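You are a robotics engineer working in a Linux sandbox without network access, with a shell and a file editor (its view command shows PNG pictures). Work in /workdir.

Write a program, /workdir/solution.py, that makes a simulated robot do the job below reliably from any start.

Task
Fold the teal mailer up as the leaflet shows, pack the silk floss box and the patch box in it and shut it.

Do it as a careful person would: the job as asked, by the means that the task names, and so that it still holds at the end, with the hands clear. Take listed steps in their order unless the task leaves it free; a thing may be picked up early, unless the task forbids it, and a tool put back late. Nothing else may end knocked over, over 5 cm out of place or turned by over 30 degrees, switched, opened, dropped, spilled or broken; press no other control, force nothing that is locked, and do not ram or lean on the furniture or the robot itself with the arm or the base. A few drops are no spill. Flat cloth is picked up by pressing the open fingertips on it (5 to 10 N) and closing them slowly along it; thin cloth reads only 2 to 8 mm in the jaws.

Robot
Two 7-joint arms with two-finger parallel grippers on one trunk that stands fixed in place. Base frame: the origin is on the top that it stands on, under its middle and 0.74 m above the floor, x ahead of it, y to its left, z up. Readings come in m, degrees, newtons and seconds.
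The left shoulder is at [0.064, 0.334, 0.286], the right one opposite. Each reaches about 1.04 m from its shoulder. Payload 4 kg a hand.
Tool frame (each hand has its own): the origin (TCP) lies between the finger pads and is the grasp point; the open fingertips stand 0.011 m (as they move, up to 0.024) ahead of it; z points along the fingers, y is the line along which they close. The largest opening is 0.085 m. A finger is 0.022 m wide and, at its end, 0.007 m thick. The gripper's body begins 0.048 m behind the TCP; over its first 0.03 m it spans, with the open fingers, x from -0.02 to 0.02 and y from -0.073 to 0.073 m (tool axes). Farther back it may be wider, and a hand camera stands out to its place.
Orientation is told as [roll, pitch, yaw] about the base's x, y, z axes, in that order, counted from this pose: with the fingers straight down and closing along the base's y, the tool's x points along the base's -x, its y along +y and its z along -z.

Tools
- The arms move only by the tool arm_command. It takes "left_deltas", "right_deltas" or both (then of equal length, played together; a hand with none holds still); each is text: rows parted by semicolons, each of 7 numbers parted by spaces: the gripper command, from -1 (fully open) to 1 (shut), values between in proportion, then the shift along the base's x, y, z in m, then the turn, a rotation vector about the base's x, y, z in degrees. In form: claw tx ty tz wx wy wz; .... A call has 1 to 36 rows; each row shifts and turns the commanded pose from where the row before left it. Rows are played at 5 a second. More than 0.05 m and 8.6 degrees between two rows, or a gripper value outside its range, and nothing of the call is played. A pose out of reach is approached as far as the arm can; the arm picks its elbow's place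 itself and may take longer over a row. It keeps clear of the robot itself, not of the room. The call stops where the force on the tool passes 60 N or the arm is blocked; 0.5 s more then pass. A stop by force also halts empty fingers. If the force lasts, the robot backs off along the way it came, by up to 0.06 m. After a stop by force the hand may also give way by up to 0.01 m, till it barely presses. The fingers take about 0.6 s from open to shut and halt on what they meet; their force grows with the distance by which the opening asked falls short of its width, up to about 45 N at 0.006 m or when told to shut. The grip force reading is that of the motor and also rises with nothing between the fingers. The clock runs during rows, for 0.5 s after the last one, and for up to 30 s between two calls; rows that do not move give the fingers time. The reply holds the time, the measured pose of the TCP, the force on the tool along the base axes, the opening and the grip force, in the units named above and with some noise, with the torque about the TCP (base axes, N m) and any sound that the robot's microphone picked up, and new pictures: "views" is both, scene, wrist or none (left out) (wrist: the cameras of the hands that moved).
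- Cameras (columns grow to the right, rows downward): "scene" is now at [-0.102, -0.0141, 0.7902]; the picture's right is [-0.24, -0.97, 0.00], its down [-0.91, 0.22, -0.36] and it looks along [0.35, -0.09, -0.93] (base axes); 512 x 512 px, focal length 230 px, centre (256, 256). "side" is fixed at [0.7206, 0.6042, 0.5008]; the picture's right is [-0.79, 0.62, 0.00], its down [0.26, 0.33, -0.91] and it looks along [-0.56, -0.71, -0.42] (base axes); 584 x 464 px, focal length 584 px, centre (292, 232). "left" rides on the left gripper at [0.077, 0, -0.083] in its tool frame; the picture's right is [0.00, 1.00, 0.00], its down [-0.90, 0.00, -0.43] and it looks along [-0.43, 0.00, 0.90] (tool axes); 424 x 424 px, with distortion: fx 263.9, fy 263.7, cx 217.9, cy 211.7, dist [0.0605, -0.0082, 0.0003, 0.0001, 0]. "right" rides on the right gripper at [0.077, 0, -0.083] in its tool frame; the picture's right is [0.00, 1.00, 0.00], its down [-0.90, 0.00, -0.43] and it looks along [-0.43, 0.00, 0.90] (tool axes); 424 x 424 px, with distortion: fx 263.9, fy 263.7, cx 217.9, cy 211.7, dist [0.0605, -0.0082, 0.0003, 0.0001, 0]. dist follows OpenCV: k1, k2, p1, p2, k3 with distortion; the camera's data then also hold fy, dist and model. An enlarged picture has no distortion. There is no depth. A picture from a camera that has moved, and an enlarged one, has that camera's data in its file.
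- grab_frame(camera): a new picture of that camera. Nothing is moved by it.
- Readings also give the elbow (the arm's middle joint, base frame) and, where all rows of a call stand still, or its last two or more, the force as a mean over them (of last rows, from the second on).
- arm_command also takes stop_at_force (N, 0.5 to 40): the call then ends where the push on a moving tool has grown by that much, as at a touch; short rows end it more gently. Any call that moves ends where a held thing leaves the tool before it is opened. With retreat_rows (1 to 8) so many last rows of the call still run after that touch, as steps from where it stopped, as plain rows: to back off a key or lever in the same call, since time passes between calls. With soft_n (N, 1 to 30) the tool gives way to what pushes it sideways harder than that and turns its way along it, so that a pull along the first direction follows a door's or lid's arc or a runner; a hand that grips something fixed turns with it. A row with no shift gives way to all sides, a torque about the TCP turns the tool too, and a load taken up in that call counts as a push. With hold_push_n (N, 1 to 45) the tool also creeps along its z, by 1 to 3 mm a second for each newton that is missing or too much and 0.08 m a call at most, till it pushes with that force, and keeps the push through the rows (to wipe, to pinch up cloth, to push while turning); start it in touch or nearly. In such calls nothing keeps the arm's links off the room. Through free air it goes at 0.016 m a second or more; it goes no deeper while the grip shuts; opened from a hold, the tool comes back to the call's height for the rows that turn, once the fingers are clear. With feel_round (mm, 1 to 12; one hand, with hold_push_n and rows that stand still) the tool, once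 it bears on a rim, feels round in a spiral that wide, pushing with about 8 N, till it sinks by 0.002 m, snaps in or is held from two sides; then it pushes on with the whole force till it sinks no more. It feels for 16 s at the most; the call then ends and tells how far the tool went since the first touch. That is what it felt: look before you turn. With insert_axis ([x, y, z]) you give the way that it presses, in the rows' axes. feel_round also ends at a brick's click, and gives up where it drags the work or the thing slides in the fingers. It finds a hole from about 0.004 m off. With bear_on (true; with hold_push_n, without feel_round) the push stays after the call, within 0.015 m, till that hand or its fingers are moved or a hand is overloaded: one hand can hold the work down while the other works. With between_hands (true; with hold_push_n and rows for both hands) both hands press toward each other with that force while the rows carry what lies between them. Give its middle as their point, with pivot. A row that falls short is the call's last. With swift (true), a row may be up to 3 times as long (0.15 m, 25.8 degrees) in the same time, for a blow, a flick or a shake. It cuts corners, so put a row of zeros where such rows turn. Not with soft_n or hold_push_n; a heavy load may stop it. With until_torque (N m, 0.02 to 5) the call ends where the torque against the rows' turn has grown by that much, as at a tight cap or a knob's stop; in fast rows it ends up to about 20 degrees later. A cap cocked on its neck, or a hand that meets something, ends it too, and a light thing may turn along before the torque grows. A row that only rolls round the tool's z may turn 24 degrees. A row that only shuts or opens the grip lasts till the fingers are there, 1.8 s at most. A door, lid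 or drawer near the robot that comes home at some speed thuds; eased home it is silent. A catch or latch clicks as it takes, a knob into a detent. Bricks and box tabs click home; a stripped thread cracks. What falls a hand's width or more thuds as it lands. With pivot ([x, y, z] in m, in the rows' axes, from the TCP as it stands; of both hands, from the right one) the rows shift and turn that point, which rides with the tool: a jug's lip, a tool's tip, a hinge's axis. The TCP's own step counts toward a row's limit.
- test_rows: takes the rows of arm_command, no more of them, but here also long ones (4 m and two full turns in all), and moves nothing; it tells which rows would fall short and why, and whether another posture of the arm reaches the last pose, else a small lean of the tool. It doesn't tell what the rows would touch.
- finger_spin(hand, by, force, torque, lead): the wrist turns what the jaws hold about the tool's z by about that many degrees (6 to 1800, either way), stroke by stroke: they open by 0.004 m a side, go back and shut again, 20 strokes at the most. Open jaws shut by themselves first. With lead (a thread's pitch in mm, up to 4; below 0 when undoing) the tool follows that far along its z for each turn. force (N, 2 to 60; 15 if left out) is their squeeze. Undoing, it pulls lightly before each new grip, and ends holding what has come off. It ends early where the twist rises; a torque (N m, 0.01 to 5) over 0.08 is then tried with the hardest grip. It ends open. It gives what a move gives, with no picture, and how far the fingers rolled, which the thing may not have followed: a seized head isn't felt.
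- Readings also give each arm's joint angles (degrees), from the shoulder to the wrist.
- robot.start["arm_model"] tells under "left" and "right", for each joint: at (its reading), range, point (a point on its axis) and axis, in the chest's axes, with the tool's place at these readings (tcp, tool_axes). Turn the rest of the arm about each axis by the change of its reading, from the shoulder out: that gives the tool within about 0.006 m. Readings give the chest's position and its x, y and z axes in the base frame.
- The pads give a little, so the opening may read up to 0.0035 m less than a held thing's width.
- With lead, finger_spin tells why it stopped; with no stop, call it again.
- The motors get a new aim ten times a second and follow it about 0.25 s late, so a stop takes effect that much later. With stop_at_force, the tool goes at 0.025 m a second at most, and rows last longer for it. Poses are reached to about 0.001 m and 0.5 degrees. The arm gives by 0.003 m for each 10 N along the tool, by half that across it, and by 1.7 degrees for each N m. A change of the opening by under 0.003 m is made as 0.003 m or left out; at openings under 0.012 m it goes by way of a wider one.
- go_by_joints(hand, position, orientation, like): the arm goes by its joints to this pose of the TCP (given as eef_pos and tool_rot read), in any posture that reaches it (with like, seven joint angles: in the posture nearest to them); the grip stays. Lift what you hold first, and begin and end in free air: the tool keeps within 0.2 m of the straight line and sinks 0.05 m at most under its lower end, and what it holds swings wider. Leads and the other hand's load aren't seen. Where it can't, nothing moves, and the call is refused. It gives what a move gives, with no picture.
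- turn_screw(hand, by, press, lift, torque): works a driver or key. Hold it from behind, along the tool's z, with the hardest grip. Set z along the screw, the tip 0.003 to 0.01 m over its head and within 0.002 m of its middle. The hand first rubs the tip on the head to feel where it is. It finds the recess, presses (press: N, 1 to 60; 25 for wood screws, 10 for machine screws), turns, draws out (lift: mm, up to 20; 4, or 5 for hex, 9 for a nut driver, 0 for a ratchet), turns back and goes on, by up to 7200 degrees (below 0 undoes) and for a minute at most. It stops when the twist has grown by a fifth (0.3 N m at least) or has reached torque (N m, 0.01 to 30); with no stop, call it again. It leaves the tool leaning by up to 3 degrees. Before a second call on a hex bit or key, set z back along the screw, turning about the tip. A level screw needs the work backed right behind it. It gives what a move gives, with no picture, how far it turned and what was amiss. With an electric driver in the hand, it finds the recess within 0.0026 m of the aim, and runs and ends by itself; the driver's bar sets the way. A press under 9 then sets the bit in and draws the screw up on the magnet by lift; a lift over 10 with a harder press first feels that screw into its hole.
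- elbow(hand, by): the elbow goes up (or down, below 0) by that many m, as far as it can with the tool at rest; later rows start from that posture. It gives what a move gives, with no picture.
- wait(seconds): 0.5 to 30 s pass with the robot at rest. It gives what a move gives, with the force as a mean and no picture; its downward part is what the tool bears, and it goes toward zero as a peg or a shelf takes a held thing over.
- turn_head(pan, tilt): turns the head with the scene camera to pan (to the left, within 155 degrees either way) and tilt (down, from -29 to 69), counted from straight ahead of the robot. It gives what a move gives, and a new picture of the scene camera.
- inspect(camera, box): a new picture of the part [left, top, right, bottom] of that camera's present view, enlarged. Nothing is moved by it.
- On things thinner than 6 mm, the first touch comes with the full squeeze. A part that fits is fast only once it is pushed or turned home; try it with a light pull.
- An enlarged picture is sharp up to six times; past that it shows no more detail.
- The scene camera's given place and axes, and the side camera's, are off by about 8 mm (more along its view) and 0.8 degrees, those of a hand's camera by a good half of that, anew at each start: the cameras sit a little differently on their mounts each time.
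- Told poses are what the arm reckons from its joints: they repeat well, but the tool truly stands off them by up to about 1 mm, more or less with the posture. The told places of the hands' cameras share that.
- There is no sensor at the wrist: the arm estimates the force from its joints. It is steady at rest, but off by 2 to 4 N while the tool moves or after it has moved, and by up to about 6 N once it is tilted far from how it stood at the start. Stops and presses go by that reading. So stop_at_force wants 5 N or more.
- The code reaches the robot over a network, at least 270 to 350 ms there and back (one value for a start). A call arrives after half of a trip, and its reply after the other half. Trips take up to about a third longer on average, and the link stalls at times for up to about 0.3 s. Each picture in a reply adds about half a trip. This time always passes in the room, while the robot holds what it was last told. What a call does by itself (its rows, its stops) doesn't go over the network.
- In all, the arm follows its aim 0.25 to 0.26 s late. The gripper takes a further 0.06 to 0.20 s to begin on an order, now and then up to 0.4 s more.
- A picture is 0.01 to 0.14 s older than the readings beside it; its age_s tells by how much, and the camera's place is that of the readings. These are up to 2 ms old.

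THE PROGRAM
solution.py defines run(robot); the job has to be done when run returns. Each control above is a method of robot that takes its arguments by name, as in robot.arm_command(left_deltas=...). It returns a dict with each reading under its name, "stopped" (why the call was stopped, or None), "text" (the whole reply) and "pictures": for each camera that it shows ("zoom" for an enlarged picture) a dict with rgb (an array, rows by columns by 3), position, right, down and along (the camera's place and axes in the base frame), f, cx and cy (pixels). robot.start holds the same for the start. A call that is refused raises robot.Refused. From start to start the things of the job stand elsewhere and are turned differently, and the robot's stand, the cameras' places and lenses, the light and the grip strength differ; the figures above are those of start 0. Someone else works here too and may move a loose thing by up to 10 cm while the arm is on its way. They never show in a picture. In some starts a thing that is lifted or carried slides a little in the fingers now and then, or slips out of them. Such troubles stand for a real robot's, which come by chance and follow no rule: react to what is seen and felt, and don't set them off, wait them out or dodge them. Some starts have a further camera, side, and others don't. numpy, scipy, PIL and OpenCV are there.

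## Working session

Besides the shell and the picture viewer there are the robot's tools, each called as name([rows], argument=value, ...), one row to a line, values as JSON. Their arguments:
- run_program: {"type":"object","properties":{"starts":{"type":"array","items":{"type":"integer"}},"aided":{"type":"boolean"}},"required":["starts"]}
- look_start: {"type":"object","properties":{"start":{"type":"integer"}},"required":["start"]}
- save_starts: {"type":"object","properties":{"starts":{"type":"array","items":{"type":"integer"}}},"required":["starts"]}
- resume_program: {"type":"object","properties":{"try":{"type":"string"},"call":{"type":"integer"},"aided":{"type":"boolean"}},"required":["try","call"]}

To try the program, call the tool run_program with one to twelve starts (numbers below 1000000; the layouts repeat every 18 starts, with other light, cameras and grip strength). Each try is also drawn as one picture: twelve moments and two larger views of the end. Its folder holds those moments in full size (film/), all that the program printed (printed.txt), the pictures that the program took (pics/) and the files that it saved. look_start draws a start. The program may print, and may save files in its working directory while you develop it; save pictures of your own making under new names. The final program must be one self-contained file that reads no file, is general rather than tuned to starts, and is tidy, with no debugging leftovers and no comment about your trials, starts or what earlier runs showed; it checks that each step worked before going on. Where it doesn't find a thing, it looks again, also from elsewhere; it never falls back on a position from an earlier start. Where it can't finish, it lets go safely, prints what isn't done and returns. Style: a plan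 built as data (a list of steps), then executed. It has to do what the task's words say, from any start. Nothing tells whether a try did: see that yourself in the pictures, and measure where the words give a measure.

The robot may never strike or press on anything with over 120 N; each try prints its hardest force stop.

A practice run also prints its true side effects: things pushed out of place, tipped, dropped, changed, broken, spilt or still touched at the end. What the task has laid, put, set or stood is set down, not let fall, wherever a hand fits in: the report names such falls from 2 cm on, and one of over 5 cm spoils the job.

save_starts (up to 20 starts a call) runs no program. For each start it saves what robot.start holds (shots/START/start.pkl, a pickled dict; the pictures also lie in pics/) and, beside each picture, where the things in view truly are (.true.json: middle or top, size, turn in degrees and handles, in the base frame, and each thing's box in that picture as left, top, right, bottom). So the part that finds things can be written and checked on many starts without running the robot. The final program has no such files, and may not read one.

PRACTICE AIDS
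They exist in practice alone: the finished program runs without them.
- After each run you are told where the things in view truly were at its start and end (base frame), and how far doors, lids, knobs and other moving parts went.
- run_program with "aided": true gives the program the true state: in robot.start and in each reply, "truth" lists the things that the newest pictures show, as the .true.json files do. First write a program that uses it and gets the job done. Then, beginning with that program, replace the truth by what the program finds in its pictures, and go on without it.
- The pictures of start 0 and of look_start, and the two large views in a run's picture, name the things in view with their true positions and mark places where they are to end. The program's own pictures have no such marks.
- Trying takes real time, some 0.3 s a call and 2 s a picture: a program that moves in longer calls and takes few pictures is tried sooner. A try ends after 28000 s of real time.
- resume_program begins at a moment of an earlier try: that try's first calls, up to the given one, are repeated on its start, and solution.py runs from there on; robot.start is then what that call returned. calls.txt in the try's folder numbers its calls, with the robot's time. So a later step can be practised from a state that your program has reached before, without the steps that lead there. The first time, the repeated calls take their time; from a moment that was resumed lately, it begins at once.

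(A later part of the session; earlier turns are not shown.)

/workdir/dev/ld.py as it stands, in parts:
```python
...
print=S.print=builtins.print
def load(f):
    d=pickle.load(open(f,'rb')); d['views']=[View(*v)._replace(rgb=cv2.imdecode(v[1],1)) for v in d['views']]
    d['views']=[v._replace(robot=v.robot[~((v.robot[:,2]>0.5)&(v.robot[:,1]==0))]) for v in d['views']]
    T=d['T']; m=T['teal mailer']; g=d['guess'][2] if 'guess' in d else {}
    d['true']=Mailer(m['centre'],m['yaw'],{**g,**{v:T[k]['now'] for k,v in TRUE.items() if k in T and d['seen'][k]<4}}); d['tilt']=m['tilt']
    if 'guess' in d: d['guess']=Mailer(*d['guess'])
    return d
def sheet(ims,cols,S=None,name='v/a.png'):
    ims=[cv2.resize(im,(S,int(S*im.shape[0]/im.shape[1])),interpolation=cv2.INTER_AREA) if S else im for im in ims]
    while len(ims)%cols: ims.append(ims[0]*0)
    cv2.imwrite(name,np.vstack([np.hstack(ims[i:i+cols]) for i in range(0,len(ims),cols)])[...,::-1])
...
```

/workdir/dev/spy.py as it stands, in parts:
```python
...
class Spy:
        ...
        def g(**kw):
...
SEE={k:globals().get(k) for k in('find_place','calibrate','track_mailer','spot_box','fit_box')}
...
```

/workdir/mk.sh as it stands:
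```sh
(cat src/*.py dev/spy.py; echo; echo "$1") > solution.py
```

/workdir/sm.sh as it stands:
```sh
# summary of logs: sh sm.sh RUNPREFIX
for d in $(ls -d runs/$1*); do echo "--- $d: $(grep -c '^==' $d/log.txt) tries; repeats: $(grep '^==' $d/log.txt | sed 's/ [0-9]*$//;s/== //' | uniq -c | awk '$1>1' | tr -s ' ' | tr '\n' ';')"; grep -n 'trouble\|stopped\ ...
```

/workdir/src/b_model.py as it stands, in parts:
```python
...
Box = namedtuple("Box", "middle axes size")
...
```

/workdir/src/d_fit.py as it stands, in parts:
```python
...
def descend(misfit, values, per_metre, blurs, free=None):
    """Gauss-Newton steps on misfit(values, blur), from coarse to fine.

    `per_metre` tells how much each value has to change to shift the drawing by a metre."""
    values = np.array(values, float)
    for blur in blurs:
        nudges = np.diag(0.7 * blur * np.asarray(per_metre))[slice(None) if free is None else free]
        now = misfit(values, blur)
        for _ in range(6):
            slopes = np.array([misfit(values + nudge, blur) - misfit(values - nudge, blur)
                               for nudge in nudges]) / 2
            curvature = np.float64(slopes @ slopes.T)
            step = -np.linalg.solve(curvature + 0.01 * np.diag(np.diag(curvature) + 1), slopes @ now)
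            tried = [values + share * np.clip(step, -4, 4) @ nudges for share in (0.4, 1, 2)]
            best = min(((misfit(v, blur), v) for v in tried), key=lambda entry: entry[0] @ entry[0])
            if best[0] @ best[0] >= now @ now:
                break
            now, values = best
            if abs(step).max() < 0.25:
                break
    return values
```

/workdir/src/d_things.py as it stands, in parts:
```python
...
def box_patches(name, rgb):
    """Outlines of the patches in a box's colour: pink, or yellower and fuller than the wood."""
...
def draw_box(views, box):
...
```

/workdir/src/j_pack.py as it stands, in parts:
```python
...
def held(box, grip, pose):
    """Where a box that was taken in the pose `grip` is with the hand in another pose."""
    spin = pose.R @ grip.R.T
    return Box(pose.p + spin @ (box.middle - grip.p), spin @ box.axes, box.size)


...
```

run_program(starts=[21,19,2,7], aided=true)

```text
start 21: the program ran to its end; ended at 373 s after 143 calls; force stops 0; side effects: none; picture: runs/085_start21/film.png
truly, at the start (base frame, m): teal mailer middle [0.117, -0.149, 0.002], turned 155.0 degrees; silk floss box middle [0.142, 0.108, 0.008], turned 77.0 degrees; teal mailer inside top [0.115, -0.153, 0.003], turned 155.0 degrees; patch box middle [0.143, -0.681, 0.008], turned -105.0 degrees; ribbon reel middle [0.59, -0.471, 0.531], turned -96.0 degrees; ribbon reel middle [0.59, -0.102, 0.531], turned -85.0 degrees; ribbon reel middle [0.59, -0.279, 0.531], turned -90.0 degrees; mailer leaflet middle [0.485, -0.28, 0.133], turned -90.0 degrees; teal mailer left front ear middle [0.24, -0.125, 0.002], turned to -0.0 degrees (shut 90.0, open 0.0); teal mailer left inner wall middle [0.275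, -0.224, 0.002], turned to -0.0 degrees (shut 90.0, open 0.0); teal mailer left wall top middle [0.247, -0.211, 0.002], turned to -0.0 degrees (shut 90.0, open 0.0); teal mailer left outer wall middle [0.218, -0.197, 0.002], turned to -0.0 degrees (shut 90.0, open 0.0); bead pot middle [0.573, 0.09, 0.031], turned -83.0 degrees; teal mailer front wall middle [0.15, -0.081, 0.002], turned to 0.0 degrees (shut 90.0, open 0.0); teal mailer left back ear middle [0.176, -0.259, 0.002], turned to 0.0 degrees (shut 90.0, open 0.0)
truly, at the end (base frame, m): teal mailer middle [0.165, 0.114, 0.002], turned -148.0 degrees; silk floss box middle [0.184, -0.559, 0.008], turned 30.0 degrees; teal mailer inside top [0.167, 0.111, 0.003], turned -148.0 degrees; patch box middle [0.143, -0.681, 0.008], turned -105.0 degrees; teal mailer tuck flap middle [0.23, 0.011, 0.156], turned to 24.9 degrees (shut 90.0, open 0.0); teal mailer left lid wing middle [0.295, 0.081, 0.091], turned to 0.2 degrees (shut 90.0, open 0.0); teal mailer lid middle [0.217, 0.031, 0.091], turned to 1.2 degrees (shut 90.0, open 0.0); teal mailer left back ear middle [0.282, 0.116, 0.025], turned to 0.2 degrees (shut 90.0, open 0.0); teal mailer right lid wing middle [0.139, -0.018, 0.091], turned to 0.2 degrees (shut 90.0, open 0.0); teal mailer left outer wall middle [0.259, 0.174, 0.002], turned to 0.0 degrees (shut 90.0, open 0.0); teal mailer left wall top middle [0.286, 0.191, 0.002], turned to 0.9 degrees (shut 90.0, open 0.0); teal mailer left inner wall middle [0.313, 0.207, 0.002], turned to -0.0 degrees (shut 90.0, open 0.0); teal mailer left front ear middle [0.21, 0.231, 0.002], turned to 0.4 degrees (shut 90.0, open 0.0); teal mailer back wall middle [0.198, 0.062, 0.026], turned to 60.2 degrees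 (shut 90.0, open 0.0); mailer leaflet middle [0.485, -0.28, 0.133], turned -90.0 degrees; teal mailer front wall middle [0.124, 0.178, 0.002], turned to 0.2 degrees (shut 90.0, open 0.0)
truly, parts that move: teal mailer left front ear turns from 90 (shut) to 0 (open) degrees: -0 at the start, -0 to 0.4 on the way, 0.4 at the end; teal mailer left inner wall turns from 90 (shut) to 0 (open) degrees: -0 at the start, -0 to -0 on the way, -0 at the end; teal mailer left wall top turns from 90 (shut) to 0 (open) degrees: -0 at the start, -0 to 0.9 on the way, 0.9 at the end; teal mailer left outer wall turns from 90 (shut) to 0 (open) degrees: -0 at the start, -0.1 to -0 on the way, 0 at the end; teal mailer front wall turns from 90 (shut) to 0 (open) degrees: 0 at the start, 0 to 0.2 on the way, 0.2 at the end; teal mailer left back ear turns from 90 (shut) to 0 (open) degrees: 0 at the start, 0 to 0.2 on the way, 0.2 at the end; teal mailer right front ear turns from 90 (shut) to 0 (open) degrees: -0 at the start, -0 to 0.5 on the way, 0.4 at the end; teal mailer left lid wing turns from 90 (shut) to 0 (open) degrees: 0 at the start, 0 to 0.2 on the way, 0.2 at the end

start 19: the program ran to its end; ended at 1400 s after 548 calls; force stops 0; side effects: none; picture: runs/085_start19/film.png
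truly, at the start (base frame, m): teal mailer middle [0.194, -0.116, 0.002], turned -154.0 degrees; silk floss box middle [0.138, -0.557, 0.008], turned 18.0 degrees; teal mailer inside top [0.196, -0.119, 0.003], turned -154.0 degrees; patch box middle [0.18, 0.09, 0.008], turned 57.0 degrees; teal mailer left inner wall middle [0.351, -0.039, 0.002], turned to -0.0 degrees (shut 90.0, open 0.0); teal mailer left wall top middle [0.323, -0.053, 0.002], turned to -0.0 degrees (shut 90.0, open 0.0); teal mailer left back ear middle [0.317, -0.138, 0.002], turned to 0.0 degrees (shut 90.0, open 0.0); teal mailer left outer wall middle [0.295, -0.067, 0.002], turned to -0.0 degrees (shut 90.0, open 0.0); teal mailer left lid wing middle [0.344, -0.21, 0.002], turned to 0.0 degrees (shut 90.0, open 0.0); teal mailer left front ear middle [0.252, -0.005, 0.002], turned to -0.0 degrees (shut 90.0, open 0.0); teal mailer back wall middle [0.228, -0.184, 0.002], turned to -0.0 degrees (shut 90.0, open 0.0); teal mailer lid middle [0.261, -0.251, 0.002], turned to -0.0 degrees (shut 90.0, open 0.0); teal mailer tuck flap middle [0.292, -0.314, 0.002], turned to -0.0 degrees (shut 90.0, open 0.0)
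truly, at the end (base frame, m): teal mailer middle [0.193, 0.064, 0.002], turned 64.0 degrees; silk floss box middle [0.193, 0.066, 0.011], turned -118.0 degrees; teal mailer inside top [0.189, 0.066, 0.003], turned 64.0 degrees; patch box middle [0.187, 0.058, 0.027], turned -117.0 degrees; teal mailer right wall top middle [0.228, 0.136, 0.058], turned to 94.2 degrees (shut 90.0, open 0.0); teal mailer right lid wing middle [0.221, 0.126, 0.036], turned to 101.1 degrees (shut 90.0, open 0.0); teal mailer right outer wall middle [0.229, 0.139, 0.03], turned to 89.5 degrees (shut 90.0, open 0.0); teal mailer right inner wall middle [0.226, 0.133, 0.03], turned to 85.1 degrees (shut 90.0, open 0.0); teal mailer right front ear middle [0.252, 0.124, 0.029], turned to 89.4 degrees (shut 90.0, open 0.0); teal mailer lid middle [0.192, 0.064, 0.056], turned to 91.5 degrees (shut 90.0, open 0.0); teal mailer right back ear middle [0.204, 0.148, 0.028], turned to 89.4 degrees (shut 90.0, open 0.0); teal mailer front wall middle [0.236, 0.043, 0.03], turned to 89.1 degrees (shut 90.0, open 0.0); teal mailer tuck flap middle [0.233, 0.044, 0.029], turned to 88.0 degrees (shut 90.0, open 0.0); teal mailer back wall middle [0.151, 0.085, 0.03], turned to 91.3 degrees (shut 90.0, open 0.0); teal mailer left wall top middle [0.157, -0.008, 0.058], turned to 94.1 degrees (shut 90.0, open 0.0); teal mailer left front ear middle [0.182, -0.02, 0.029], turned to 89.4 degrees (shut 90.0, open 0.0)
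truly, parts that move: teal mailer left inner wall turns from 90 (shut) to 0 (open) degrees: -0 at the start, -0 to 111.2 on the way, 85.2 at the end; teal mailer left wall top turns from 90 (shut) to 0 (open) degrees: -0 at the start, -0.9 to 94.7 on the way, 94.1 at the end; teal mailer left back ear turns from 90 (shut) to 0 (open) degrees: 0 at the start, -22.9 to 163.4 on the way, 89.4 at the end; teal mailer left outer wall turns from 90 (shut) to 0 (open) degrees: -0 at the start, -3.7 to 90.5 on the way, 89.5 at the end; teal mailer left lid wing turns from 90 (shut) to 0 (open) degrees: 0 at the start, 0 to 172 on the way, 100.9 at the end; teal mailer left front ear turns from 90 (shut) to 0 (open) degrees: -0 at the start, -41.9 to 160.6 on the way, 89.4 at the end; teal mailer back wall turns from 90 (shut) to 0 (open) degrees: -0 at the start, -0 to 146 on the way, 91.3 at the end; teal mailer lid turns from 90 (shut) to 0 (open) degrees: -0 at the start, -72.5 to 91.5 on the way, 91.5 at the end

start 2: the program ran to its end; ended at 1606 s after 632 calls; force stops 0; side effects: none; picture: runs/085_start2/film.png
truly, at the start (base frame, m): teal mailer middle [0.136, -0.022, 0.002], turned 114.0 degrees; silk floss box middle [0.161, -0.281, 0.008], turned 93.0 degrees; teal mailer inside top [0.132, -0.024, 0.003], turned 114.0 degrees; patch box middle [0.183, 0.352, 0.008], turned 81.0 degrees; teal mailer right front ear middle [0.163, 0.1, 0.002], turned to -0.0 degrees (shut 90.0, open 0.0); teal mailer front wall middle [0.205, 0.009, 0.002], turned to 0.0 degrees (shut 90.0, open 0.0); teal mailer left front ear middle [0.245, -0.083, 0.002], turned to -0.0 degrees (shut 90.0, open 0.0); teal mailer left inner wall middle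 [0.208, -0.181, 0.002], turned to -0.0 degrees (shut 90.0, open 0.0); teal mailer left wall top middle [0.195, -0.153, 0.002], turned to -0.0 degrees (shut 90.0, open 0.0)
truly, at the end (base frame, m): teal mailer middle [0.195, 0.06, 0.002], turned 62.0 degrees; silk floss box middle [0.197, 0.06, 0.011], turned -121.0 degrees; teal mailer inside top [0.191, 0.062, 0.003], turned 62.0 degrees; patch box middle [0.212, -0.1, 0.008], turned 71.0 degrees; teal mailer right lid wing middle [0.174, 0.148, 0.107], turned to 101.1 degrees (shut 90.0, open 0.0); teal mailer tuck flap middle [0.111, 0.104, 0.155], turned to 57.6 degrees (shut 90.0, open 0.0); teal mailer right wall top middle [0.232, 0.131, 0.058], turned to 94.9 degrees (shut 90.0, open 0.0); teal mailer lid middle [0.128, 0.095, 0.095], turned to -37.6 degrees (shut 90.0, open 0.0); teal mailer right outer wall middle [0.234, 0.134, 0.03], turned to 89.5 degrees (shut 90.0, open 0.0); teal mailer right inner wall middle [0.23, 0.128, 0.03], turned to 84.4 degrees (shut 90.0, open 0.0); teal mailer right front ear middle [0.256, 0.118, 0.029], turned to 89.4 degrees (shut 90.0, open 0.0); teal mailer right back ear middle [0.208, 0.143, 0.029], turned to 89.4 degrees (shut 90.0, open 0.0); teal mailer left lid wing middle [0.11, 0.027, 0.107], turned to 101.0 degrees (shut 90.0, open 0.0); teal mailer front wall middle [0.237, 0.038, 0.03], turned to 89.7 degrees (shut 90.0, open 0.0); teal mailer back wall middle [0.153, 0.082, 0.03], turned to 89.9 degrees (shut 90.0, open 0.0); teal mailer left wall top middle [0.158, -0.011, 0.058], turned to 94.3 degrees (shut 90.0, open 0.0)
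truly, parts that move: teal mailer right front ear turns from 90 (shut) to 0 (open) degrees: -0 at the start, -43.3 to 170 on the way, 89.4 at the end; teal mailer front wall turns from 90 (shut) to 0 (open) degrees: 0 at the start, 0 to 150.4 on the way, 89.7 at the end; teal mailer left front ear turns from 90 (shut) to 0 (open) degrees: -0 at the start, -43.3 to 162.4 on the way, 89.4 at the end; teal mailer left inner wall turns from 90 (shut) to 0 (open) degrees: -0 at the start, -0.1 to 109.7 on the way, 84.9 at the end; teal mailer left wall top turns from 90 (shut) to 0 (open) degrees: -0 at the start, -0 to 94.8 on the way, 94.3 at the end; teal mailer right outer wall turns from 90 (shut) to 0 (open) degrees: -0 at the start, -0.1 to 90.6 on the way, 89.5 at the end; teal mailer right wall top turns from 90 (shut) to 0 (open) degrees: -0 at the start, -0 to 95.2 on the way, 94.9 at the end; teal mailer right inner wall turns from 90 (shut) to 0 (open) degrees: -0 at the start, -0 to 109.2 on the way, 84.4 at the end

start 7: the program ran to its end; ended at 1518 s after 611 calls; force stops 0; side effects: none; picture: runs/085_start7/film.png
truly, at the start (base frame, m): teal mailer middle [0.111, -0.161, 0.002], turned 72.0 degrees; silk floss box middle [0.073, 0.225, 0.008], turned 5.0 degrees; teal mailer inside top [0.107, -0.159, 0.003], turned 72.0 degrees; patch box middle [0.114, -0.582, 0.008], turned -88.0 degrees; ribbon reel middle [0.59, -0.179, 0.531], turned -90.0 degrees; teal mailer right front ear middle [0.213, -0.088, 0.002], turned to -0.0 degrees (shut 90.0, open 0.0); mailer leaflet middle [0.507, -0.281, 0.133], turned -88.0 degrees; teal mailer right inner wall middle [0.164, 0.006, 0.002], turned to -0.0 degrees (shut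 90.0, open 0.0); teal mailer right wall top middle [0.155, -0.024, 0.002], turned to -0.0 degrees (shut 90.0, open 0.0); teal mailer right outer wall middle [0.145, -0.054, 0.002], turned to -0.0 degrees (shut 90.0, open 0.0); teal mailer front wall middle [0.183, -0.184, 0.002], turned to 0.0 degrees (shut 90.0, open 0.0); bead pot middle [0.573, 0.19, 0.031], turned -83.0 degrees; teal mailer right back ear middle [0.071, -0.042, 0.002], turned to 0.0 degrees (shut 90.0, open 0.0); teal mailer left front ear middle [0.151, -0.279, 0.002], turned to -0.0 degrees (shut 90.0, open 0.0)
truly, at the end (base frame, m): teal mailer middle [0.188, -0.058, 0.002], turned 121.0 degrees; silk floss box middle [0.186, -0.054, 0.011], turned 120.0 degrees; teal mailer inside top [0.185, -0.06, 0.003], turned 121.0 degrees; patch box middle [0.185, -0.054, 0.027], turned 121.0 degrees; teal mailer left wall top middle [0.229, -0.127, 0.058], turned to 94.3 degrees (shut 90.0, open 0.0); teal mailer left lid wing middle [0.222, -0.117, 0.036], turned to 100.9 degrees (shut 90.0, open 0.0); teal mailer left outer wall middle [0.231, -0.13, 0.03], turned to 89.5 degrees (shut 90.0, open 0.0); teal mailer left inner wall middle [0.228, -0.123, 0.03], turned to 84.9 degrees (shut 90.0, open 0.0); teal mailer left front ear middle [0.253, -0.112, 0.029], turned to 89.4 degrees (shut 90.0, open 0.0); teal mailer left back ear middle [0.207, -0.14, 0.028], turned to 89.4 degrees (shut 90.0, open 0.0); teal mailer lid middle [0.188, -0.058, 0.056], turned to 91.5 degrees (shut 90.0, open 0.0); teal mailer back wall middle [0.148, -0.082, 0.03], turned to 91.3 degrees (shut 90.0, open 0.0); teal mailer front wall middle [0.229, -0.033, 0.03], turned to 89.2 degrees (shut 90.0, open 0.0);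 teal mailer tuck flap middle [0.226, -0.035, 0.029], turned to 88.0 degrees (shut 90.0, open 0.0); teal mailer right wall top middle [0.147, 0.011, 0.058], turned to 94.3 degrees (shut 90.0, open 0.0); mailer leaflet middle [0.507, -0.281, 0.133], turned -88.0 degrees
truly, parts that move: teal mailer right front ear turns from 90 (shut) to 0 (open) degrees: -0 at the start, -27.3 to 164.8 on the way, 89.4 at the end; teal mailer right inner wall turns from 90 (shut) to 0 (open) degrees: -0 at the start, -0 to 109.7 on the way, 84.9 at the end; teal mailer right wall top turns from 90 (shut) to 0 (open) degrees: -0 at the start, -0 to 94.7 on the way, 94.3 at the end; teal mailer right outer wall turns from 90 (shut) to 0 (open) degrees: -0 at the start, -4.6 to 90.7 on the way, 89.5 at the end; teal mailer front wall turns from 90 (shut) to 0 (open) degrees: 0 at the start, -0.2 to 147.8 on the way, 89.2 at the end; teal mailer right back ear turns from 90 (shut) to 0 (open) degrees: 0 at the start, -27.8 to 161.7 on the way, 89.4 at the end; teal mailer left front ear turns from 90 (shut) to 0 (open) degrees: -0 at the start, -27.3 to 172 on the way, 89.4 at the end; teal mailer back wall turns from 90 (shut) to 0 (open) degrees: -0 at the start, -0 to 148 on the way, 91.3 at the end
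```

```bash
cd /workdir; sh sm.sh 085 190 26
```

```text
--- runs/085_start19: 29 tries; repeats:  3 slide the blank within reach of both hands; 2 fold a front ear in; 2 fold a wing of the lid in; 2 pack the silk floss box;
1:PLACE 0 [ 0.1895 -0.1333] -150 (array([ 0.1907, -0.1294]), -154, 'err [ -3.3 -13.4] -0.1 ')
2:   ELBOW 13 left 0.093 [0.18 0.16 0.65] [0.26 0.21 0.63] [ 33.  35. -39.  72.   4.  78. 140.] [ 0.29 -0.13  0.29] [-0.25 -0.15 -0.96] roll 156 slack 38
3:   RAISED left [0.1828 0.1631 0.6521] [0.211, 0.1819, 0.6499]
4:   ELBOW 18 right 0.129 [ 0.12 -0.24  0.69] [ 0.24 -0.3   0.67] [ 11.  26. -61.  95.  19.  90. -11.] [ 0.26 -0.09  0.28] [-0.14 -0.27 -0.95] roll -11 slack 31
5:   RAISED right [ 0.1246 -0.2438  0.6926] [0.1419, -0.2581, 0.692]
13:   held 5 [ 1.8 -0.   1. ] [ 0. -5. -0.] 0.97 true (array([-0.3, -0.4, -0.4]), 0, 0)
21:   RAISED right [ 0.2051 -0.1659  0.6452] [0.2159, -0.1759, 0.6449]
33:   RAISED left [0.2619 0.2716 0.6504] [0.247, 0.2211, 0.647]
38:   RAISED left [0.262  0.2721 0.6504] [0.2471, 0.22, 0.646]
56:   RAISED left [0.1133 0.1583 0.6663] [0.1439, 0.168, 0.665]
67:   ELBOW 232 right 0.074 [ 0.23 -0.2   0.65] [ 0.19 -0.14  0.64] [  58.   33.   27.  138.  -42.   44. -114.] [ 0.15 -0.16  0.06] [-0.44  0.   -0.9 ] roll 132 slack 8
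68:   RAISED right [ 0.2336 -0.1961  0.645 ] [0.206, -0.1611, 0.6419]
86:[310 806s] held: front=90 back=86 tuck=25? fe+=91 be+=91 o+=90 t+=91 i+=4 fe-=83 be-=87 | [0.193, -0.036, 0.002] 59  lag [ 1.3 -0.   3.3] gap 0.0000
90:   RAISED left [0.2363 0.2396 0.6571] [0.2589, 0.2851, 0.654]
92:   ! 331 ['heard: click']
102:[373 973s] held: front=90? back=90? tuck=25? fe+=90 be+=90 o+=90 t+=95 i+=85 fe-=90 be-=91 o-=90 t-=90 i-=22 | [0.193, 0.037, 0.002] 120  lag [-2.  -0.4  3.8] gap 0.0000
107:   ! 393 ['heard: click']
112:   ELBOW 407 right 0.091 [ 0.25 -0.12  0.59] [ 0.32 -0.18  0.58] [ 32.  47. -27.  91.  -2.  78. -25.] [ 0.22 -0.02  0.13] [-0.58 -0.22 -0.79] roll 9 slack 37
113:   ELBOW 408 right 0.095 [ 0.23 -0.11  0.6 ] [ 0.31 -0.17  0.59] [ 34.  45. -28.  96.  -4.  73. -27.] [ 0.18 -0.02  0.13] [-0.58 -0.21 -0.79] roll 11 slack 40
114:[409 1055s] held: front=90 back=90? lid=-8 tuck=25 fe+=89 be+=89 o+=90 t+=94 i+=85 fe-=89? be-=89 o-=90? t-=94 i-=85? w-=172 | [0.192, 0.036, 0.004] 120 2 lag [-0.7 -1.1  0.1] gap 0.0000
115:   ELBOW 410 right 0.073 [ 0.25 -0.16  0.62] [ 0.3  -0.21  0.61] [ 28.  40. -22. 100.  -7.  68. -34.] [ 0.24 -0.04  0.12] [-0.53 -0.08 -0.84] roll 22 slack 44
120:   ELBOW 435 left 0.164 [0.25 0.12 0.6 ] [0.37 0.22 0.54] [ 20.  53. -47.  91.  12.  79. -38.] [0.23 0.03 0.13] [-0.57  0.23 -0.79] roll -9 slack 37
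121:   ELBOW 436 left 0.168 [0.23 0.12 0.61] [0.36 0.21 0.55] [ 22.  51. -48.  97.  10.  74. -41.] [0.19 0.03 0.13] [-0.57  0.22 -0.79] roll -10 slack 41
122:[437 1123s] held: front=90 back=90? lid=-9 tuck=25 fe+=89? be+=89 o+=90? t+=94 i+=85? w+=172 fe-=90 be-=90 o-=90 t-=94 i-=85 w-=101 | [0.196, -0.024, 0.004] 59 2 lag [-0.  -0.7  0. ] gap
123:   ELBOW 438 left 0.146 [0.25 0.16 0.62] [0.35 0.26 0.58] [ 15.  46. -43. 100.   7.  69. -49.] [0.24 0.05 0.13] [-0.54  0.09 -0.84] roll -21 slack 44
124:   ELBOW 439 left 0.136 [0.23 0.19 0.65] [0.32 0.28 0.61] [ 12.  40. -45.  97.   4.  78. -47.] [0.25 0.06 0.19] [-0.53  0.09 -0.84] roll -23 slack 37
--- runs/085_start2: 33 tries; repeats:  4 slide the blank within reach of both hands; 2 fold a front ear in; 2 fold a wing of the lid in; 6 pack the patch box;
1:PLACE 0 [ 0.1401 -0.0197] 110 (array([ 0.1373, -0.0181]), 114, 'err [1.3 3.9] 0.2 ')
2:   ELBOW 11 left 0.127 [0.2  0.15 0.64] [0.3  0.21 0.61] [ 28.  41. -49.  71.   5.  92.  -5.] [ 0.24 -0.07  0.28] [-0.46  0.07 -0.89] roll 17 slack 22
3:   RAISED left [0.1973 0.1482 0.6397] [0.2029, 0.154, 0.64]
4:   ELBOW 14 left 0.085 [0.18 0.17 0.65] [0.12 0.11 0.64] [  77.   32.   40.   78.  -32.  100. -145.] [ 0.22 -0.06  0.29] [-0.43  0.07 -0.9 ] roll -160 slack 24
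5:   RAISED left [0.1797 0.1662 0.6545] [0.1739, 0.1621, 0.655]
6:   ELBOW 18 right 0.17 [ 0.19 -0.18  0.66] [ 0.08 -0.05  0.6 ] [ -98.  -40. -115.   78.  -38.  111.   50.] [0.24 0.01 0.29] [-0.45 -0.13 -0.88] roll -20 slack 21
7:   RAISED right [ 0.1866 -0.1792  0.6576] [0.1341, -0.1271, 0.647]
8:   ELBOW 21 right 0.183 [ 0.17 -0.2   0.67] [ 0.06 -0.06  0.61] [ -93.  -39. -110.   84.  -36.  109. -124.] [ 0.22 -0.01  0.29] [-0.44 -0.13 -0.89] roll 156 slack 24
9:   RAISED right [ 0.1705 -0.1964  0.6692] [0.1331, -0.1622, 0.6649]
15:   ELBOW 28 right 0.076 [ 0.12 -0.17  0.67] [ 0.05 -0.14  0.66] [ -93.  -26. -150.  138.    7.   46.   30.] [ 0.16 -0.24  0.11] [ 0.02 -0.53 -0.85] roll -9 slack 7
16:   RAISED right [ 0.122  -0.1708  0.6703] [0.073, -0.15, 0.666]
19:   ELBOW 31 right 0.084 [ 0.15 -0.07  0.6 ] [ 0.08 -0.04  0.59] [ -97.  -43. -155.  140.    0.   27.   33.] [ 0.16 -0.25  0.03] [ 0.03 -0.53 -0.85] roll 1 slack 4
20:   ELBOW 32 right 0.084 [ 0.15 -0.07  0.6 ] [ 0.08 -0.04  0.59] [ -97.  -43. -155.  141.    0.   27.   33.] [ 0.16 -0.25  0.03] [ 0.03 -0.53 -0.85] roll 1 slack 4
21:   ELBOW 33 right 0.079 [ 0.12 -0.17  0.67] [ 0.05 -0.14  0.66] [ -91.  -26. -149.  138.    7.   46.   30.] [ 0.16 -0.25  0.11] [ 0.03 -0.53 -0.85] roll -9 slack 6
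22:   ELBOW 34 right 0.151 [ 0.22 -0.38  0.67] [ 0.28 -0.25  0.64] [-163.  -33. -127.  137.   11.   29.   70.] [ 0.2  -0.53  0.11] [-0.36 -0.39 -0.85] roll -24 slack 7
23:   RAISED right [ 0.2247 -0.384   0.6692] [0.261, -0.2872, 0.6531]
24:   held 5 [ 2.9 -0.  -3.1] [-0.  1. -0.] 1.0 true (array([-0.2, -0.8,  0.4]), 0, 0)
25:   ELBOW 37 right 0.137 [ 0.3  -0.41  0.62] [ 0.34 -0.28  0.59] [-173.  -42. -139.  139.   17.   17.   58.] [ 0.21 -0.53  0.05] [-0.36 -0.39 -0.85] roll -6 slack 5
26:   ELBOW 38 right 0.14 [ 0.32 -0.41  0.61] [ 0.36 -0.28  0.57] [-174.  -46. -141.  139.   16.   13.   57.] [ 0.21 -0.53  0.03] [-0.36 -0.39 -0.85] roll 0 slack 5
28:   ELBOW 39 right 0.132 [ 0.22 -0.38  0.67] [ 0.27 -0.26  0.64] [-166.  -31. -132.  136.   17.   30.   63.] [ 0.21 -0.53  0.11] [-0.36 -0.38 -0.85] roll -25 slack 7
29:   fits silk floss box []
40:   ELBOW 70 right 0.084 [ 0.21 -0.15  0.63] [ 0.15 -0.09  0.62] [-114.  -36. -153.  112.  -26.   38.   55.] [ 0.32 -0.01  0.06] [-0. -0. -1.] roll -28 slack 22
41:   RAISED right [ 0.2089 -0.1471  0.6342] [0.164, -0.1089, 0.629]
42:   ELBOW 74 right 0.092 [ 0.21 -0.03  0.54] [0.13 0.01 0.52] [-105.  -55. -152.   78.  -28.   54.   74.] [0.32 0.18 0.02] [-0. -0. -1.] roll -52 slack 37
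43:   ELBOW 75 right 0.094 [ 0.21 -0.05  0.57] [ 0.12 -0.01  0.55] [-104.  -51. -150.   77.  -27.   59.   73.] [0.32 0.17 0.07] [-0. -0. -1.] roll -52 slack 42
45:   ELBOW 76 right 0.106 [ 0.06 -0.33  0.71] [-0.01 -0.41  0.69] [-123.   15.  -92.  105.   16.   76.   26.] [ 0.27 -0.54  0.31] [-0.  0. -1.] roll -45 slack 38
--- runs/085_start21: 14 tries; repeats:  5 slide the blank within reach of both hands; 6 crease the back wall;
1:PLACE 0 [ 0.1154 -0.1531] 150 (array([ 0.1111, -0.1543]), 154, 'err [-5.9 -5.3] -1.2 ')
2:   RAISED left [0.1783 0.1047 0.621 ] [0.1448, 0.0861, 0.6179]
3:   ELBOW 19 right 0.179 [ 0.17 -0.25  0.68] [ 0.09 -0.09  0.63] [  85.   33.   75.  101.  -22.  103. -132.] [ 0.24 -0.14  0.27] [-0.49 -0.21 -0.85] roll 165 slack 24
4:   RAISED right [ 0.1689 -0.2479  0.684 ] [0.1369, -0.201, 0.6791]
12:   ELBOW 31 right 0.085 [ 0.13 -0.42  0.69] [ 0.2  -0.38  0.68] [-15.  20.  48. 138.  -5.  28.  96.] [ 0.16 -0.57  0.11] [-0.19 -0.11 -0.98] roll -62 slack 8
13:   RAISED right [ 0.1313 -0.4231  0.69  ] [0.179, -0.3891, 0.685]
14:   held 5 [-0.6 -0.  -3.4] [-0.  0.  0.] 0.98 true (array([ 2.5, -1.3,  0.2]), 0, 0)
23:   RAISED left [0.0568 0.3266 0.7066] [0.018, 0.3711, 0.703]
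29:   ELBOW 76 left 0.073 [0.18 0.01 0.54] [ 0.11 -0.02  0.52] [  83.   55.   27.   71.  -41.   71. -132.] [ 0.17 -0.24  0.07] [-0.31 -0.01 -0.95] roll -146 slack 50
30:   RAISED left [0.1751 0.0114 0.5355] [0.123, -0.0089, 0.5281]
31:   ELBOW 80 left 0.088 [0.25 0.09 0.57] [0.18 0.03 0.56] [  69.   49.   27.   96.  -41.   58. -136.] [ 0.27 -0.06  0.03] [-0.31 -0.01 -0.95] roll -154 slack 38
32:   ELBOW 81 left 0.087 [0.23 0.11 0.6 ] [0.17 0.05 0.58] [  70.   44.   30.   95.  -37.   64. -140.] [ 0.27 -0.07  0.08] [-0.31 -0.01 -0.95] roll -157 slack 44
44:   RAISED left [0.3178 0.3276 0.6184] [0.3159, 0.2879, 0.6169]
48:trouble with the step 'crease the back wall': the hands cannot both reach the mailer
51:trouble with the step 'crease the back wall': the hands cannot both reach the mailer
54:trouble with the step 'crease the back wall': the hands cannot both reach the mailer
57:trouble with the step 'crease the back wall': the hands cannot both reach the mailer
60:trouble with the step 'crease the back wall': the hands cannot both reach the mailer
63:trouble with the step 'crease the back wall': the hands cannot both reach the mailer
65:stopped: it did not work in 6 tries; not done: crease the back wall, lift the front wall, crease the front wall, fold a back ear in, fold a front ear in, fold a back ear in, fold a front 
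--- runs/085_start7: 33 tries; repeats:  7 slide the blank within reach of both hands; 2 fold a front ear in; 2 raise a side wall; 2 fold a wing of the lid in;
1:PLACE 0 [ 0.1056 -0.1531] 70 (array([ 0.1085, -0.151 ]), 72, 'err [-2.5 10. ] 0.3 ')
2:   ELBOW 13 left 0.08 [0.2  0.13 0.63] [0.14 0.08 0.61] [  74.   39.   37.   66.  -41.  105. -149.] [ 0.22 -0.13  0.3 ] [-0.5   0.01 -0.87] roll -163 slack 21
3:   RAISED left [0.1996 0.1257 0.6262] [0.151, 0.087, 0.6171]
4:   ELBOW 17 right 0.137 [ 0.18 -0.21  0.67] [ 0.29 -0.29  0.64] [ 12.  34. -54.  86.   4.  96.   3.] [ 0.24 -0.06  0.3 ] [-0.5  -0.17 -0.85] roll -27 slack 19
5:   RAISED right [ 0.1823 -0.2103  0.6704] [0.233, -0.2539, 0.662]
13:   held 5 [ 2.7  0.  -1.3] [0. 0. 0.] 0.99 true (array([-1.4, -0.9, -0.1]), 0, 0)
15:   fits silk floss box []
17:   fits silk floss box [(array([ 0.171, -0.489]), np.float64(0.68))]
19:   fits silk floss box [(array([ 0.18, -0.48]), np.float64(0.82))]
32:   RAISED right [ 0.1399 -0.1117  0.6367] [0.1401, -0.113, 0.6369]
58:   RAISED right [ 0.0311 -0.3969  0.7003] [-0.0139, -0.3737, 0.6981]
60:   ELBOW 178 left 0.082 [0.25 0.21 0.64] [0.21 0.14 0.63] [  52.   35.   29.  134.  -71.   44. -112.] [0.24 0.06 0.06] [-0.24 -0.36 -0.9 ] roll -123 slack 12
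61:   RAISED left [0.2543 0.2132 0.6404] [0.2249, 0.163, 0.635]
66:   RAISED left [0.1304 0.0376 0.5801] [0.143, 0.0411, 0.58]
68:   ELBOW 208 left 0.088 [0.   0.32 0.7 ] [-0.01  0.4   0.69] [ 42. -14.  45. 124. -28.  77.   4.] [0.24 0.19 0.33] [-0.12 -0.61 -0.78] roll 16 slack 22
73:   ELBOW 229 left 0.105 [0.31 0.26 0.62] [0.29 0.16 0.6 ] [ 38.  42.  32. 134. -50.  66. -11.] [0.17 0.14 0.09] [-0.61 -0.35 -0.71] roll -28 slack 13
74:   RAISED left [0.312  0.2606 0.6157] [0.303, 0.2309, 0.6149]
84:   RAISED right [ 0.2172 -0.1787  0.6458] [0.254, -0.2181, 0.642]
89:   ELBOW 289 right 0.096 [ 0.18 -0.12  0.63] [ 0.27 -0.16  0.61] [ 40.  40. -32.  87.   0.  82.  50.] [0.18 0.02 0.19] [-0.45 -0.25 -0.86] roll -66 slack 33
90:   ELBOW 290 right 0.096 [ 0.18 -0.12  0.63] [ 0.27 -0.16  0.61] [ 40.  40. -32.  88.   0.  81.  50.] [0.18 0.02 0.19] [-0.45 -0.26 -0.86] roll -66 slack 34
91:   ELBOW 291 right 0.09 [ 0.19 -0.13  0.63] [ 0.27 -0.17  0.61] [ 40.  39. -32.  80.   0.  90.  50.] [0.2  0.04 0.23] [-0.45 -0.25 -0.86] roll -65 slack 25
93:   RAISED left [0.2245 0.1862 0.6455] [0.1902, 0.1471, 0.6421]
98:   RAISED left [0.2244 0.1855 0.6452] [0.1911, 0.1471, 0.6417]
108:   RAISED left [0.2484 0.1531 0.6179] [0.211, 0.1131, 0.613]
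112:trouble with the step 'raise a side wall': the hands cannot both reach the mailer
117:[390 975s] held: front=88 back=86 tuck=25? fe+=85 be+=83 fe-=93 be-=92 o-=91 t-=92 i-=8 | [0.181, 0.08, 0.002] 96  lag [-0.7 -0.4  3.8] gap 0.0000
```

```bash
cd /workdir && grep -v 'ELBOW\|RAISED' runs/085_start2/log.txt | sed -n '/pack the patch/,$p' | cut -c1-200 | sed 's/done:.*|/done/' | head -60; grep 'ELBOW' runs/085_start2/log.txt | tail -8 | cut -c1-190; grep -h 'held [0-9]' runs/085*/log.txt; grep -v 'ELBOW\|RAISED' runs/085_start19/log.txt | sed -n '/pack the silk/,$p' | cut -c1-200 | sed 's/done:.*|/done/' | head -12
```

```text
== pack the patch box 532
   box 44 p 1 (array([0.182, 0.35 , 0.008]), (array([-1. , -2.4,  0. ]), np.float64(0.1), 0))
box patch box left [-0.08 -0.52 -0.85] [-0.1  -0.52 -0.85] [ 0.2027 -0.1464  0.0113]
   held 45 [ 5.6 -0.   2.5] [-0. -3.  0.] 0.93 true (array([ 1.5, -0.2, -0.1]), 0, 0)
[542 1381s] down: front=90 back=90 lid=-38 tuck=58? fe+=89 be+=89? o+=90? t+=95 i+=84 w+=101? fe-=89 be-=89 o-=90 t-=94 i-=85 w-=101 | [0.195, 0.06, 0.002] 62  lag [ 0.7 -0.4  0.3] gap 0.0513
   box 47 p 3 (array([ 0.199, -0.165,  0.008]), (array([-0.9, -0.6,  0. ]), np.float64(0.7), 0))
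[547 1386s] done [0.193 0.059] 62 err [-1.7 -0.7] 0.2 t+-17 i++9 
== pack the patch box 547
   box 48 p 1 (array([ 0.199, -0.163,  0.008]), (array([-1.2,  1.2, -0. ]), np.float64(0.3), 0))
box patch box right [-0.04 -0.2  -0.98] [-0.07 -0.14 -0.99] [0.1997 0.0724 0.0303]
   held 49 [62.1  0.   4.4] [ -0. -14.   0.] 0.91 true (array([64.6, -6.6, -0.5]), 3, 3)
trouble with the step 'pack the patch box': the patch box sits badly in the hand
   box 51 p 3 (array([ 0.215, -0.101,  0.008]), (array([-0.5, -0.2,  0. ]), np.float64(0.5), 0))
[564 1430s] done [0.193 0.059] 62 err [-1.7 -0.7] 0.2 t+-17 i++9 
== pack the patch box 564
   box 52 p 1 (array([ 0.216, -0.099,  0.008]), (array([-0.2,  1.8,  0. ]), np.float64(0.3), 0))
box patch box left [ 0.07  0.2  -0.98] [ 0.07  0.14 -0.99] [0.1861 0.0467 0.0303]
   held 53 [15.9 -0.  12.5] [  0. -10.   0.] 0.92 true (array([ 2.2,  0.1, -0.1]), 3, 3)
trouble with the step 'pack the patch box': the patch box sits badly in the hand
   box 55 p 3 (array([ 0.215, -0.101,  0.008]), (array([-1.3,  0.1, -0. ]), np.float64(0.1), 0))
[581 1475s] done [0.193 0.059] 62 err [-1.6 -0.5] 0.2 t+-17 i++9 
== pack the patch box 581
   box 56 p 1 (array([ 0.215, -0.099,  0.008]), (array([-1.,  2., -0.]), np.float64(0.2), 0))
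box patch box left [ 0.07  0.2  -0.98] [ 0.07  0.14 -0.99] [0.1862 0.0469 0.0303]
   held 57 [15.7 -0.  11.7] [  0. -10.  -0.] 0.91 true (array([ 1.8, -0.7, -1.8]), 3, 3)
trouble with the step 'pack the patch box': the patch box sits badly in the hand
   box 59 p 3 (array([ 0.213, -0.102,  0.008]), (array([-1.1,  0.4,  0. ]), np.float64(-0.1), 0))
[598 1518s] done [0.193 0.06 ] 62 err [-1.7 -0.3] 0.2 t+-17 i++9 
== pack the patch box 598
   box 60 p 1 (array([ 0.213, -0.101,  0.008]), (array([-1.2,  1.4,  0. ]), np.float64(-0.1), 0))
box patch box left [ 0.07  0.2  -0.98] [ 0.07  0.14 -0.99] [0.1861 0.0471 0.0303]
   held 61 [16.4  0.  13.4] [  0. -11.   0.] 0.92 true (array([ 0.3,  0.5, -1.1]), 3, 3)
trouble with the step 'pack the patch box': the patch box sits badly in the hand
   box 63 p 3 (array([ 0.212, -0.101,  0.008]), (array([-0.9,  0.4, -0. ]), np.float64(-0.1), 0))
[615 1561s] done [0.193 0.059] 62 err [-1.8 -0.7] 0.1 t+-17 i++8 
== pack the patch box 615
   box 64 p 1 (array([ 0.212, -0.099,  0.008]), (array([-0.7,  2. ,  0. ]), np.float64(-0.0), 0))
box patch box left [ 0.07  0.2  -0.98] [ 0.07  0.14 -0.99] [0.1859 0.0468 0.0303]
   held 65 [17.6  0.  14. ] [ -0. -12.   0.] 0.92 true (array([ 2.5, -0. , -0.4]), 3, 3)
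trouble with the step 'pack the patch box': the patch box sits badly in the hand
   box 67 p 3 (array([ 0.211, -0.1  ,  0.008]), (array([-1.2, -0.4,  0. ]), np.float64(-0.5), 0))
[632 1604s] done [0.193 0.059] 62 err [-2.  -0.8] 0.1 t+-17 i++9 
stopped: it did not work in 6 tries; not done: pack the patch box, shut the lid
   ELBOW 503 right 0.095 [ 0.2  -0.13  0.63] [ 0.12 -0.07  0.61] [-107.  -38. -151.  114.  -67.   68.   61.] [0.11 0.11 0.13] [-0.58  0.34 -0.74] roll -52 slack 30
   ELBOW 505 right 0.1 [ 0.13 -0.18  0.67] [ 0.04 -0.13  0.66] [ -90.  -28. -141.  107.  -46.   63.   32.] [0.12 0.1  0.18] [-0.33  0.19 -0.92] roll -14 slack 37
   ELBOW 506 right 0.1 [ 0.13 -0.18  0.67] [ 0.04 -0.13  0.66] [ -90.  -28. -141.  107.  -46.   63.   32.] [0.12 0.1  0.18] [-0.34  0.19 -0.92] roll -14 slack 37
   ELBOW 507 right 0.093 [ 0.12 -0.21  0.68] [ 0.05 -0.16  0.67] [ -91.  -23. -139.  103.  -41.   69.   29.] [0.14 0.09 0.23] [-0.34  0.19 -0.92] roll -12 slack 41
   ELBOW 515 right 0.11 [ 0.09 -0.47  0.68] [-0.01 -0.5   0.67] [-111.   26.  -44.  129.   13.   38.  -71.] [ 0.17 -0.57  0.11] [ 0.13  0.16 -0.98] roll 41 slack 15
   ELBOW 521 right 0.169 [ 0.13 -0.18  0.67] [ 0.28 -0.22  0.63] [ 28.  37. -62.  94.  33.  72. -37.] [0.23 0.06 0.22] [-0.01 -0.03 -1.  ] roll 6 slack 50
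   ELBOW 522 right 0.168 [ 0.13 -0.18  0.67] [ 0.28 -0.22  0.63] [ 28.  37. -62.  94.  33.  72. -37.] [0.23 0.06 0.22] [-0.01 -0.03 -1.  ] roll 6 slack 50
   ELBOW 538 left 0.095 [0.16 0.15 0.65] [0.25 0.19 0.64] [ 38.  34. -30. 123. -61.   4. -78.] [ 0.21 -0.14  0.11] [-0.1  -0.52 -0.85] roll -58 slack 8
   held 5 [ 1.8 -0.   1. ] [ 0. -5. -0.] 0.97 true (array([-0.3, -0.4, -0.4]), 0, 0)
   held 43 [ 4.9 -0.  -5. ] [-0. -1.  0.] 1.0 true (array([ 2.3, -0.1, -0.1]), 10, 10)
   held 47 [ 5.9 -0.   4.7] [-0. -5.  0.] 0.97 true (array([-0.6,  0.3, -0.4]), 3, 3)
   held 5 [ 2.9 -0.  -3.1] [-0.  1. -0.] 1.0 true (array([-0.2, -0.8,  0.4]), 0, 0)
   held 41 [ 1.9 -0.  -3.8] [ 0. -0. -0.] 0.99 true (array([-0.4,  0.8,  0.2]), 10, 10)
   held 45 [ 5.6 -0.   2.5] [-0. -3.  0.] 0.93 true (array([ 1.5, -0.2, -0.1]), 0, 0)
   held 49 [62.1  0.   4.4] [ -0. -14.   0.] 0.91 true (array([64.6, -6.6, -0.5]), 3, 3)
   held 53 [15.9 -0.  12.5] [  0. -10.   0.] 0.92 true (array([ 2.2,  0.1, -0.1]), 3, 3)
   held 57 [15.7 -0.  11.7] [  0. -10.  -0.] 0.91 true (array([ 1.8, -0.7, -1.8]), 3, 3)
   held 61 [16.4  0.  13.4] [  0. -11.   0.] 0.92 true (array([ 0.3,  0.5, -1.1]), 3, 3)
   held 65 [17.6  0.  14. ] [ -0. -12.   0.] 0.92 true (array([ 2.5, -0. , -0.4]), 3, 3)
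   held 5 [-0.6 -0.  -3.4] [-0.  0.  0.] 0.98 true (array([ 2.5, -1.3,  0.2]), 0, 0)
   held 5 [ 2.7  0.  -1.3] [0. 0. 0.] 0.99 true (array([-1.4, -0.9, -0.1]), 0, 0)
   held 48 [-2.9  0.  -2.4] [-0. -0.  0.] 1.0 true (array([ 0.5,  0.1, -0.6]), 10, 10)
   held 53 [ 2.4 -0.  -2.7] [ 0.  1. -0.] 1.0 true (array([-1.9, -0.6, -0.2]), 3, 3)
== pack the silk floss box 476
   box 38 s 1 (array([ 0.138, -0.557,  0.008]), (array([-0.4, -0.4, -0. ]), np.float64(0.3), 0))
box silk floss box right [-0.2  -0.07 -0.98] [-0.02 -0.03 -1.  ] [0.2044 0.081  0.0245]
   ! 482 ['stopped in row 5 (right hand): the held thing left the tool; the commanded pose is now the measured one']
trouble with the step 'pack the silk floss box': the right hand was stopped: stopped in row 5 (right hand): the held thing left the tool; the commanded pose is now the measured one
   fits silk floss box []
   box 40 s 3 None
   box 41 s 3 (array([ 0.147, -0.557,  0.008]), (array([-1.1, -2.9,  0. ]), np.float64(5.4), 0))
[492 1237s] done [0.193 0.06 ] 60 err [-2.3 -1.3] -0.6 t+-8 
== pack the silk floss box 492
   box 42 s 1 (array([ 0.146, -0.554,  0.008]), (array([-1.5,  0.1,  0. ]), np.float64(0.2), 0))
box silk floss box right [ 0.19  0.08 -0.98] [-0.02 -0.03 -1.  ] [0.2043 0.081  0.0245]
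```

```bash
cd /workdir && cat > dev/t5.py <<'EOF'
from ld import *
ims=[]
for f in sorted(glob.glob('runs/%s*/d*held.pkl'%sys.argv[1])):
    d=load(f); g=Box(*d['box']); t=d['T'][d['name']]; v=d['views'][0]; out=[]
    for free in ([0],[0,4],[0,2,4]):
        b,o=SEE['fit_box'](d['name'],[v],g,free); out+=[((b.middle-g.middle)@g.axes*1e3).round(1)[[0,2]],round(o,2)]
    print(f[9:],((t['centre']-g.middle)@g.axes*1e3).round(1),*out)
    im=(255*(v.rgb/255.)**0.75).astype(np.uint8); dr,=draw_box([v],g)
    cv2.drawContours(im,cv2.findContours(dr,0,1)[0],-1,(0,255,0),1); cv2.drawContours(im,[p[:,None] for p in box_patches(d['name'],v.rgb)],-1,(0,0,255),1); ims.append(im)
sheet([ims[i] for i in eval(sys.argv[2])],4,350)
EOF
python3 dev/t5.py 085 "(1,2,6,7)"
```

```text
Traceback (most recent call last):
  File "/workdir/dev/t5.py", line 6, in <module>
    b,o=SEE['fit_box'](d['name'],[v],g,free); out+=[((b.middle-g.middle)@g.axes*1e3).round(1)[[0,2]],round(o,2)]
        ~~~~~~~~~~~~~~^^^^^^^^^^^^^^^^^^^^^^
  File "/workdir/solution.py", line 992, in fit_box
    values = min((descend(misfit, np.r_[LEVEL, spin * UP], np.repeat([1, 1400], 3),
  File "/workdir/solution.py", line 992, in <genexpr>
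    values = min((descend(misfit, np.r_[LEVEL, spin * UP], np.repeat([1, 1400], 3),
                  ~~~~~~~^^^^^^^^^^^^^^^^^^^^^^^^^^^^^^^^^^^^^^^^^^^^^^^^^^^^^^^^^^
  File "/workdir/solution.py", line 749, in descend
    step = -np.linalg.solve(curvature + 0.01 * np.diag(np.diag(curvature) + 1), slopes @ now)
                                                       ~~~~~~~^^^^^^^^^^^
ValueError: Input must be 1- or 2-d.
```

```bash
cd /workdir && sed -i 's/curvature = np.float64(slopes @ slopes.T)/curvature = (slopes @ slopes.T).astype(float)/' src/d_fit.py && sh mk.sh "" && python3 dev/t5.py 085 "(1,2,6,7)"
```

```text
start19/d005_held.pkl [-0.3 -0.4 -0.4] [1.4 0. ] 0.95 [1. 0.] 0.97 [1.8 1. ] 0.97
start19/d043_held.pkl [ 2.3 -0.1 -0.1] [ 0.4 -0. ] 0.98 [-0.1  0. ] 0.99 [ 4.9 -5. ] 1.0
start19/d047_held.pkl [-0.6  0.3 -0.4] [ 1.4 -0. ] 0.96 [1. 0.] 0.96 [5.9 4.7] 0.97
start2/d005_held.pkl [-0.2 -0.8  0.4] [-0.3 -0. ] 0.99 [-2.2 -0. ] 0.99 [ 2.9 -3.1] 1.0
start2/d041_held.pkl [-0.4  0.8  0.2] [-1.5 -0. ] 0.97 [-1.4 -0. ] 0.98 [ 1.9 -3.8] 0.99
start2/d045_held.pkl [ 1.5 -0.2 -0.1] [0.4 0. ] 0.93 [0.7 0. ] 0.93 [5.6 2.5] 0.93
start2/d049_held.pkl [64.6 -6.6 -0.5] [68.4 -0. ] 0.87 [61.9 -0. ] 0.89 [62.1  4.4] 0.91
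start2/d053_held.pkl [ 2.2  0.1 -0.1] [ 2.4 -0. ] 0.88 [3.4 0. ] 0.89 [15.9 12.5] 0.92
start2/d057_held.pkl [ 1.8 -0.7 -1.8] [ 2.8 -0. ] 0.88 [ 4.2 -0. ] 0.89 [15.7 11.7] 0.91
start2/d061_held.pkl [ 0.3  0.5 -1.1] [ 1.6 -0. ] 0.88 [2.4 0. ] 0.89 [16.4 13.4] 0.92
start2/d065_held.pkl [ 2.5 -0.  -0.4] [3.2 0. ] 0.88 [3.4 0. ] 0.89 [17.6 14. ] 0.92
start21/d005_held.pkl [ 2.5 -1.3  0.2] [-0.1  0. ] 0.96 [-0.1 -0. ] 0.96 [-0.6 -3.4] 0.98
start7/d005_held.pkl [-1.4 -0.9 -0.1] [ 1.3 -0. ] 0.99 [ 1. -0.] 0.99 [ 2.7 -1.3] 0.99
start7/d048_held.pkl [ 0.5  0.1 -0.6] [-0.2 -0. ] 0.99 [-0.6 -0. ] 0.99 [-2.9 -2.4] 1.0
start7/d053_held.pkl [-1.9 -0.6 -0.2] [ 0.6 -0. ] 0.99 [ 0.2 -0. ] 0.99 [ 2.4 -2.7] 1.0
```

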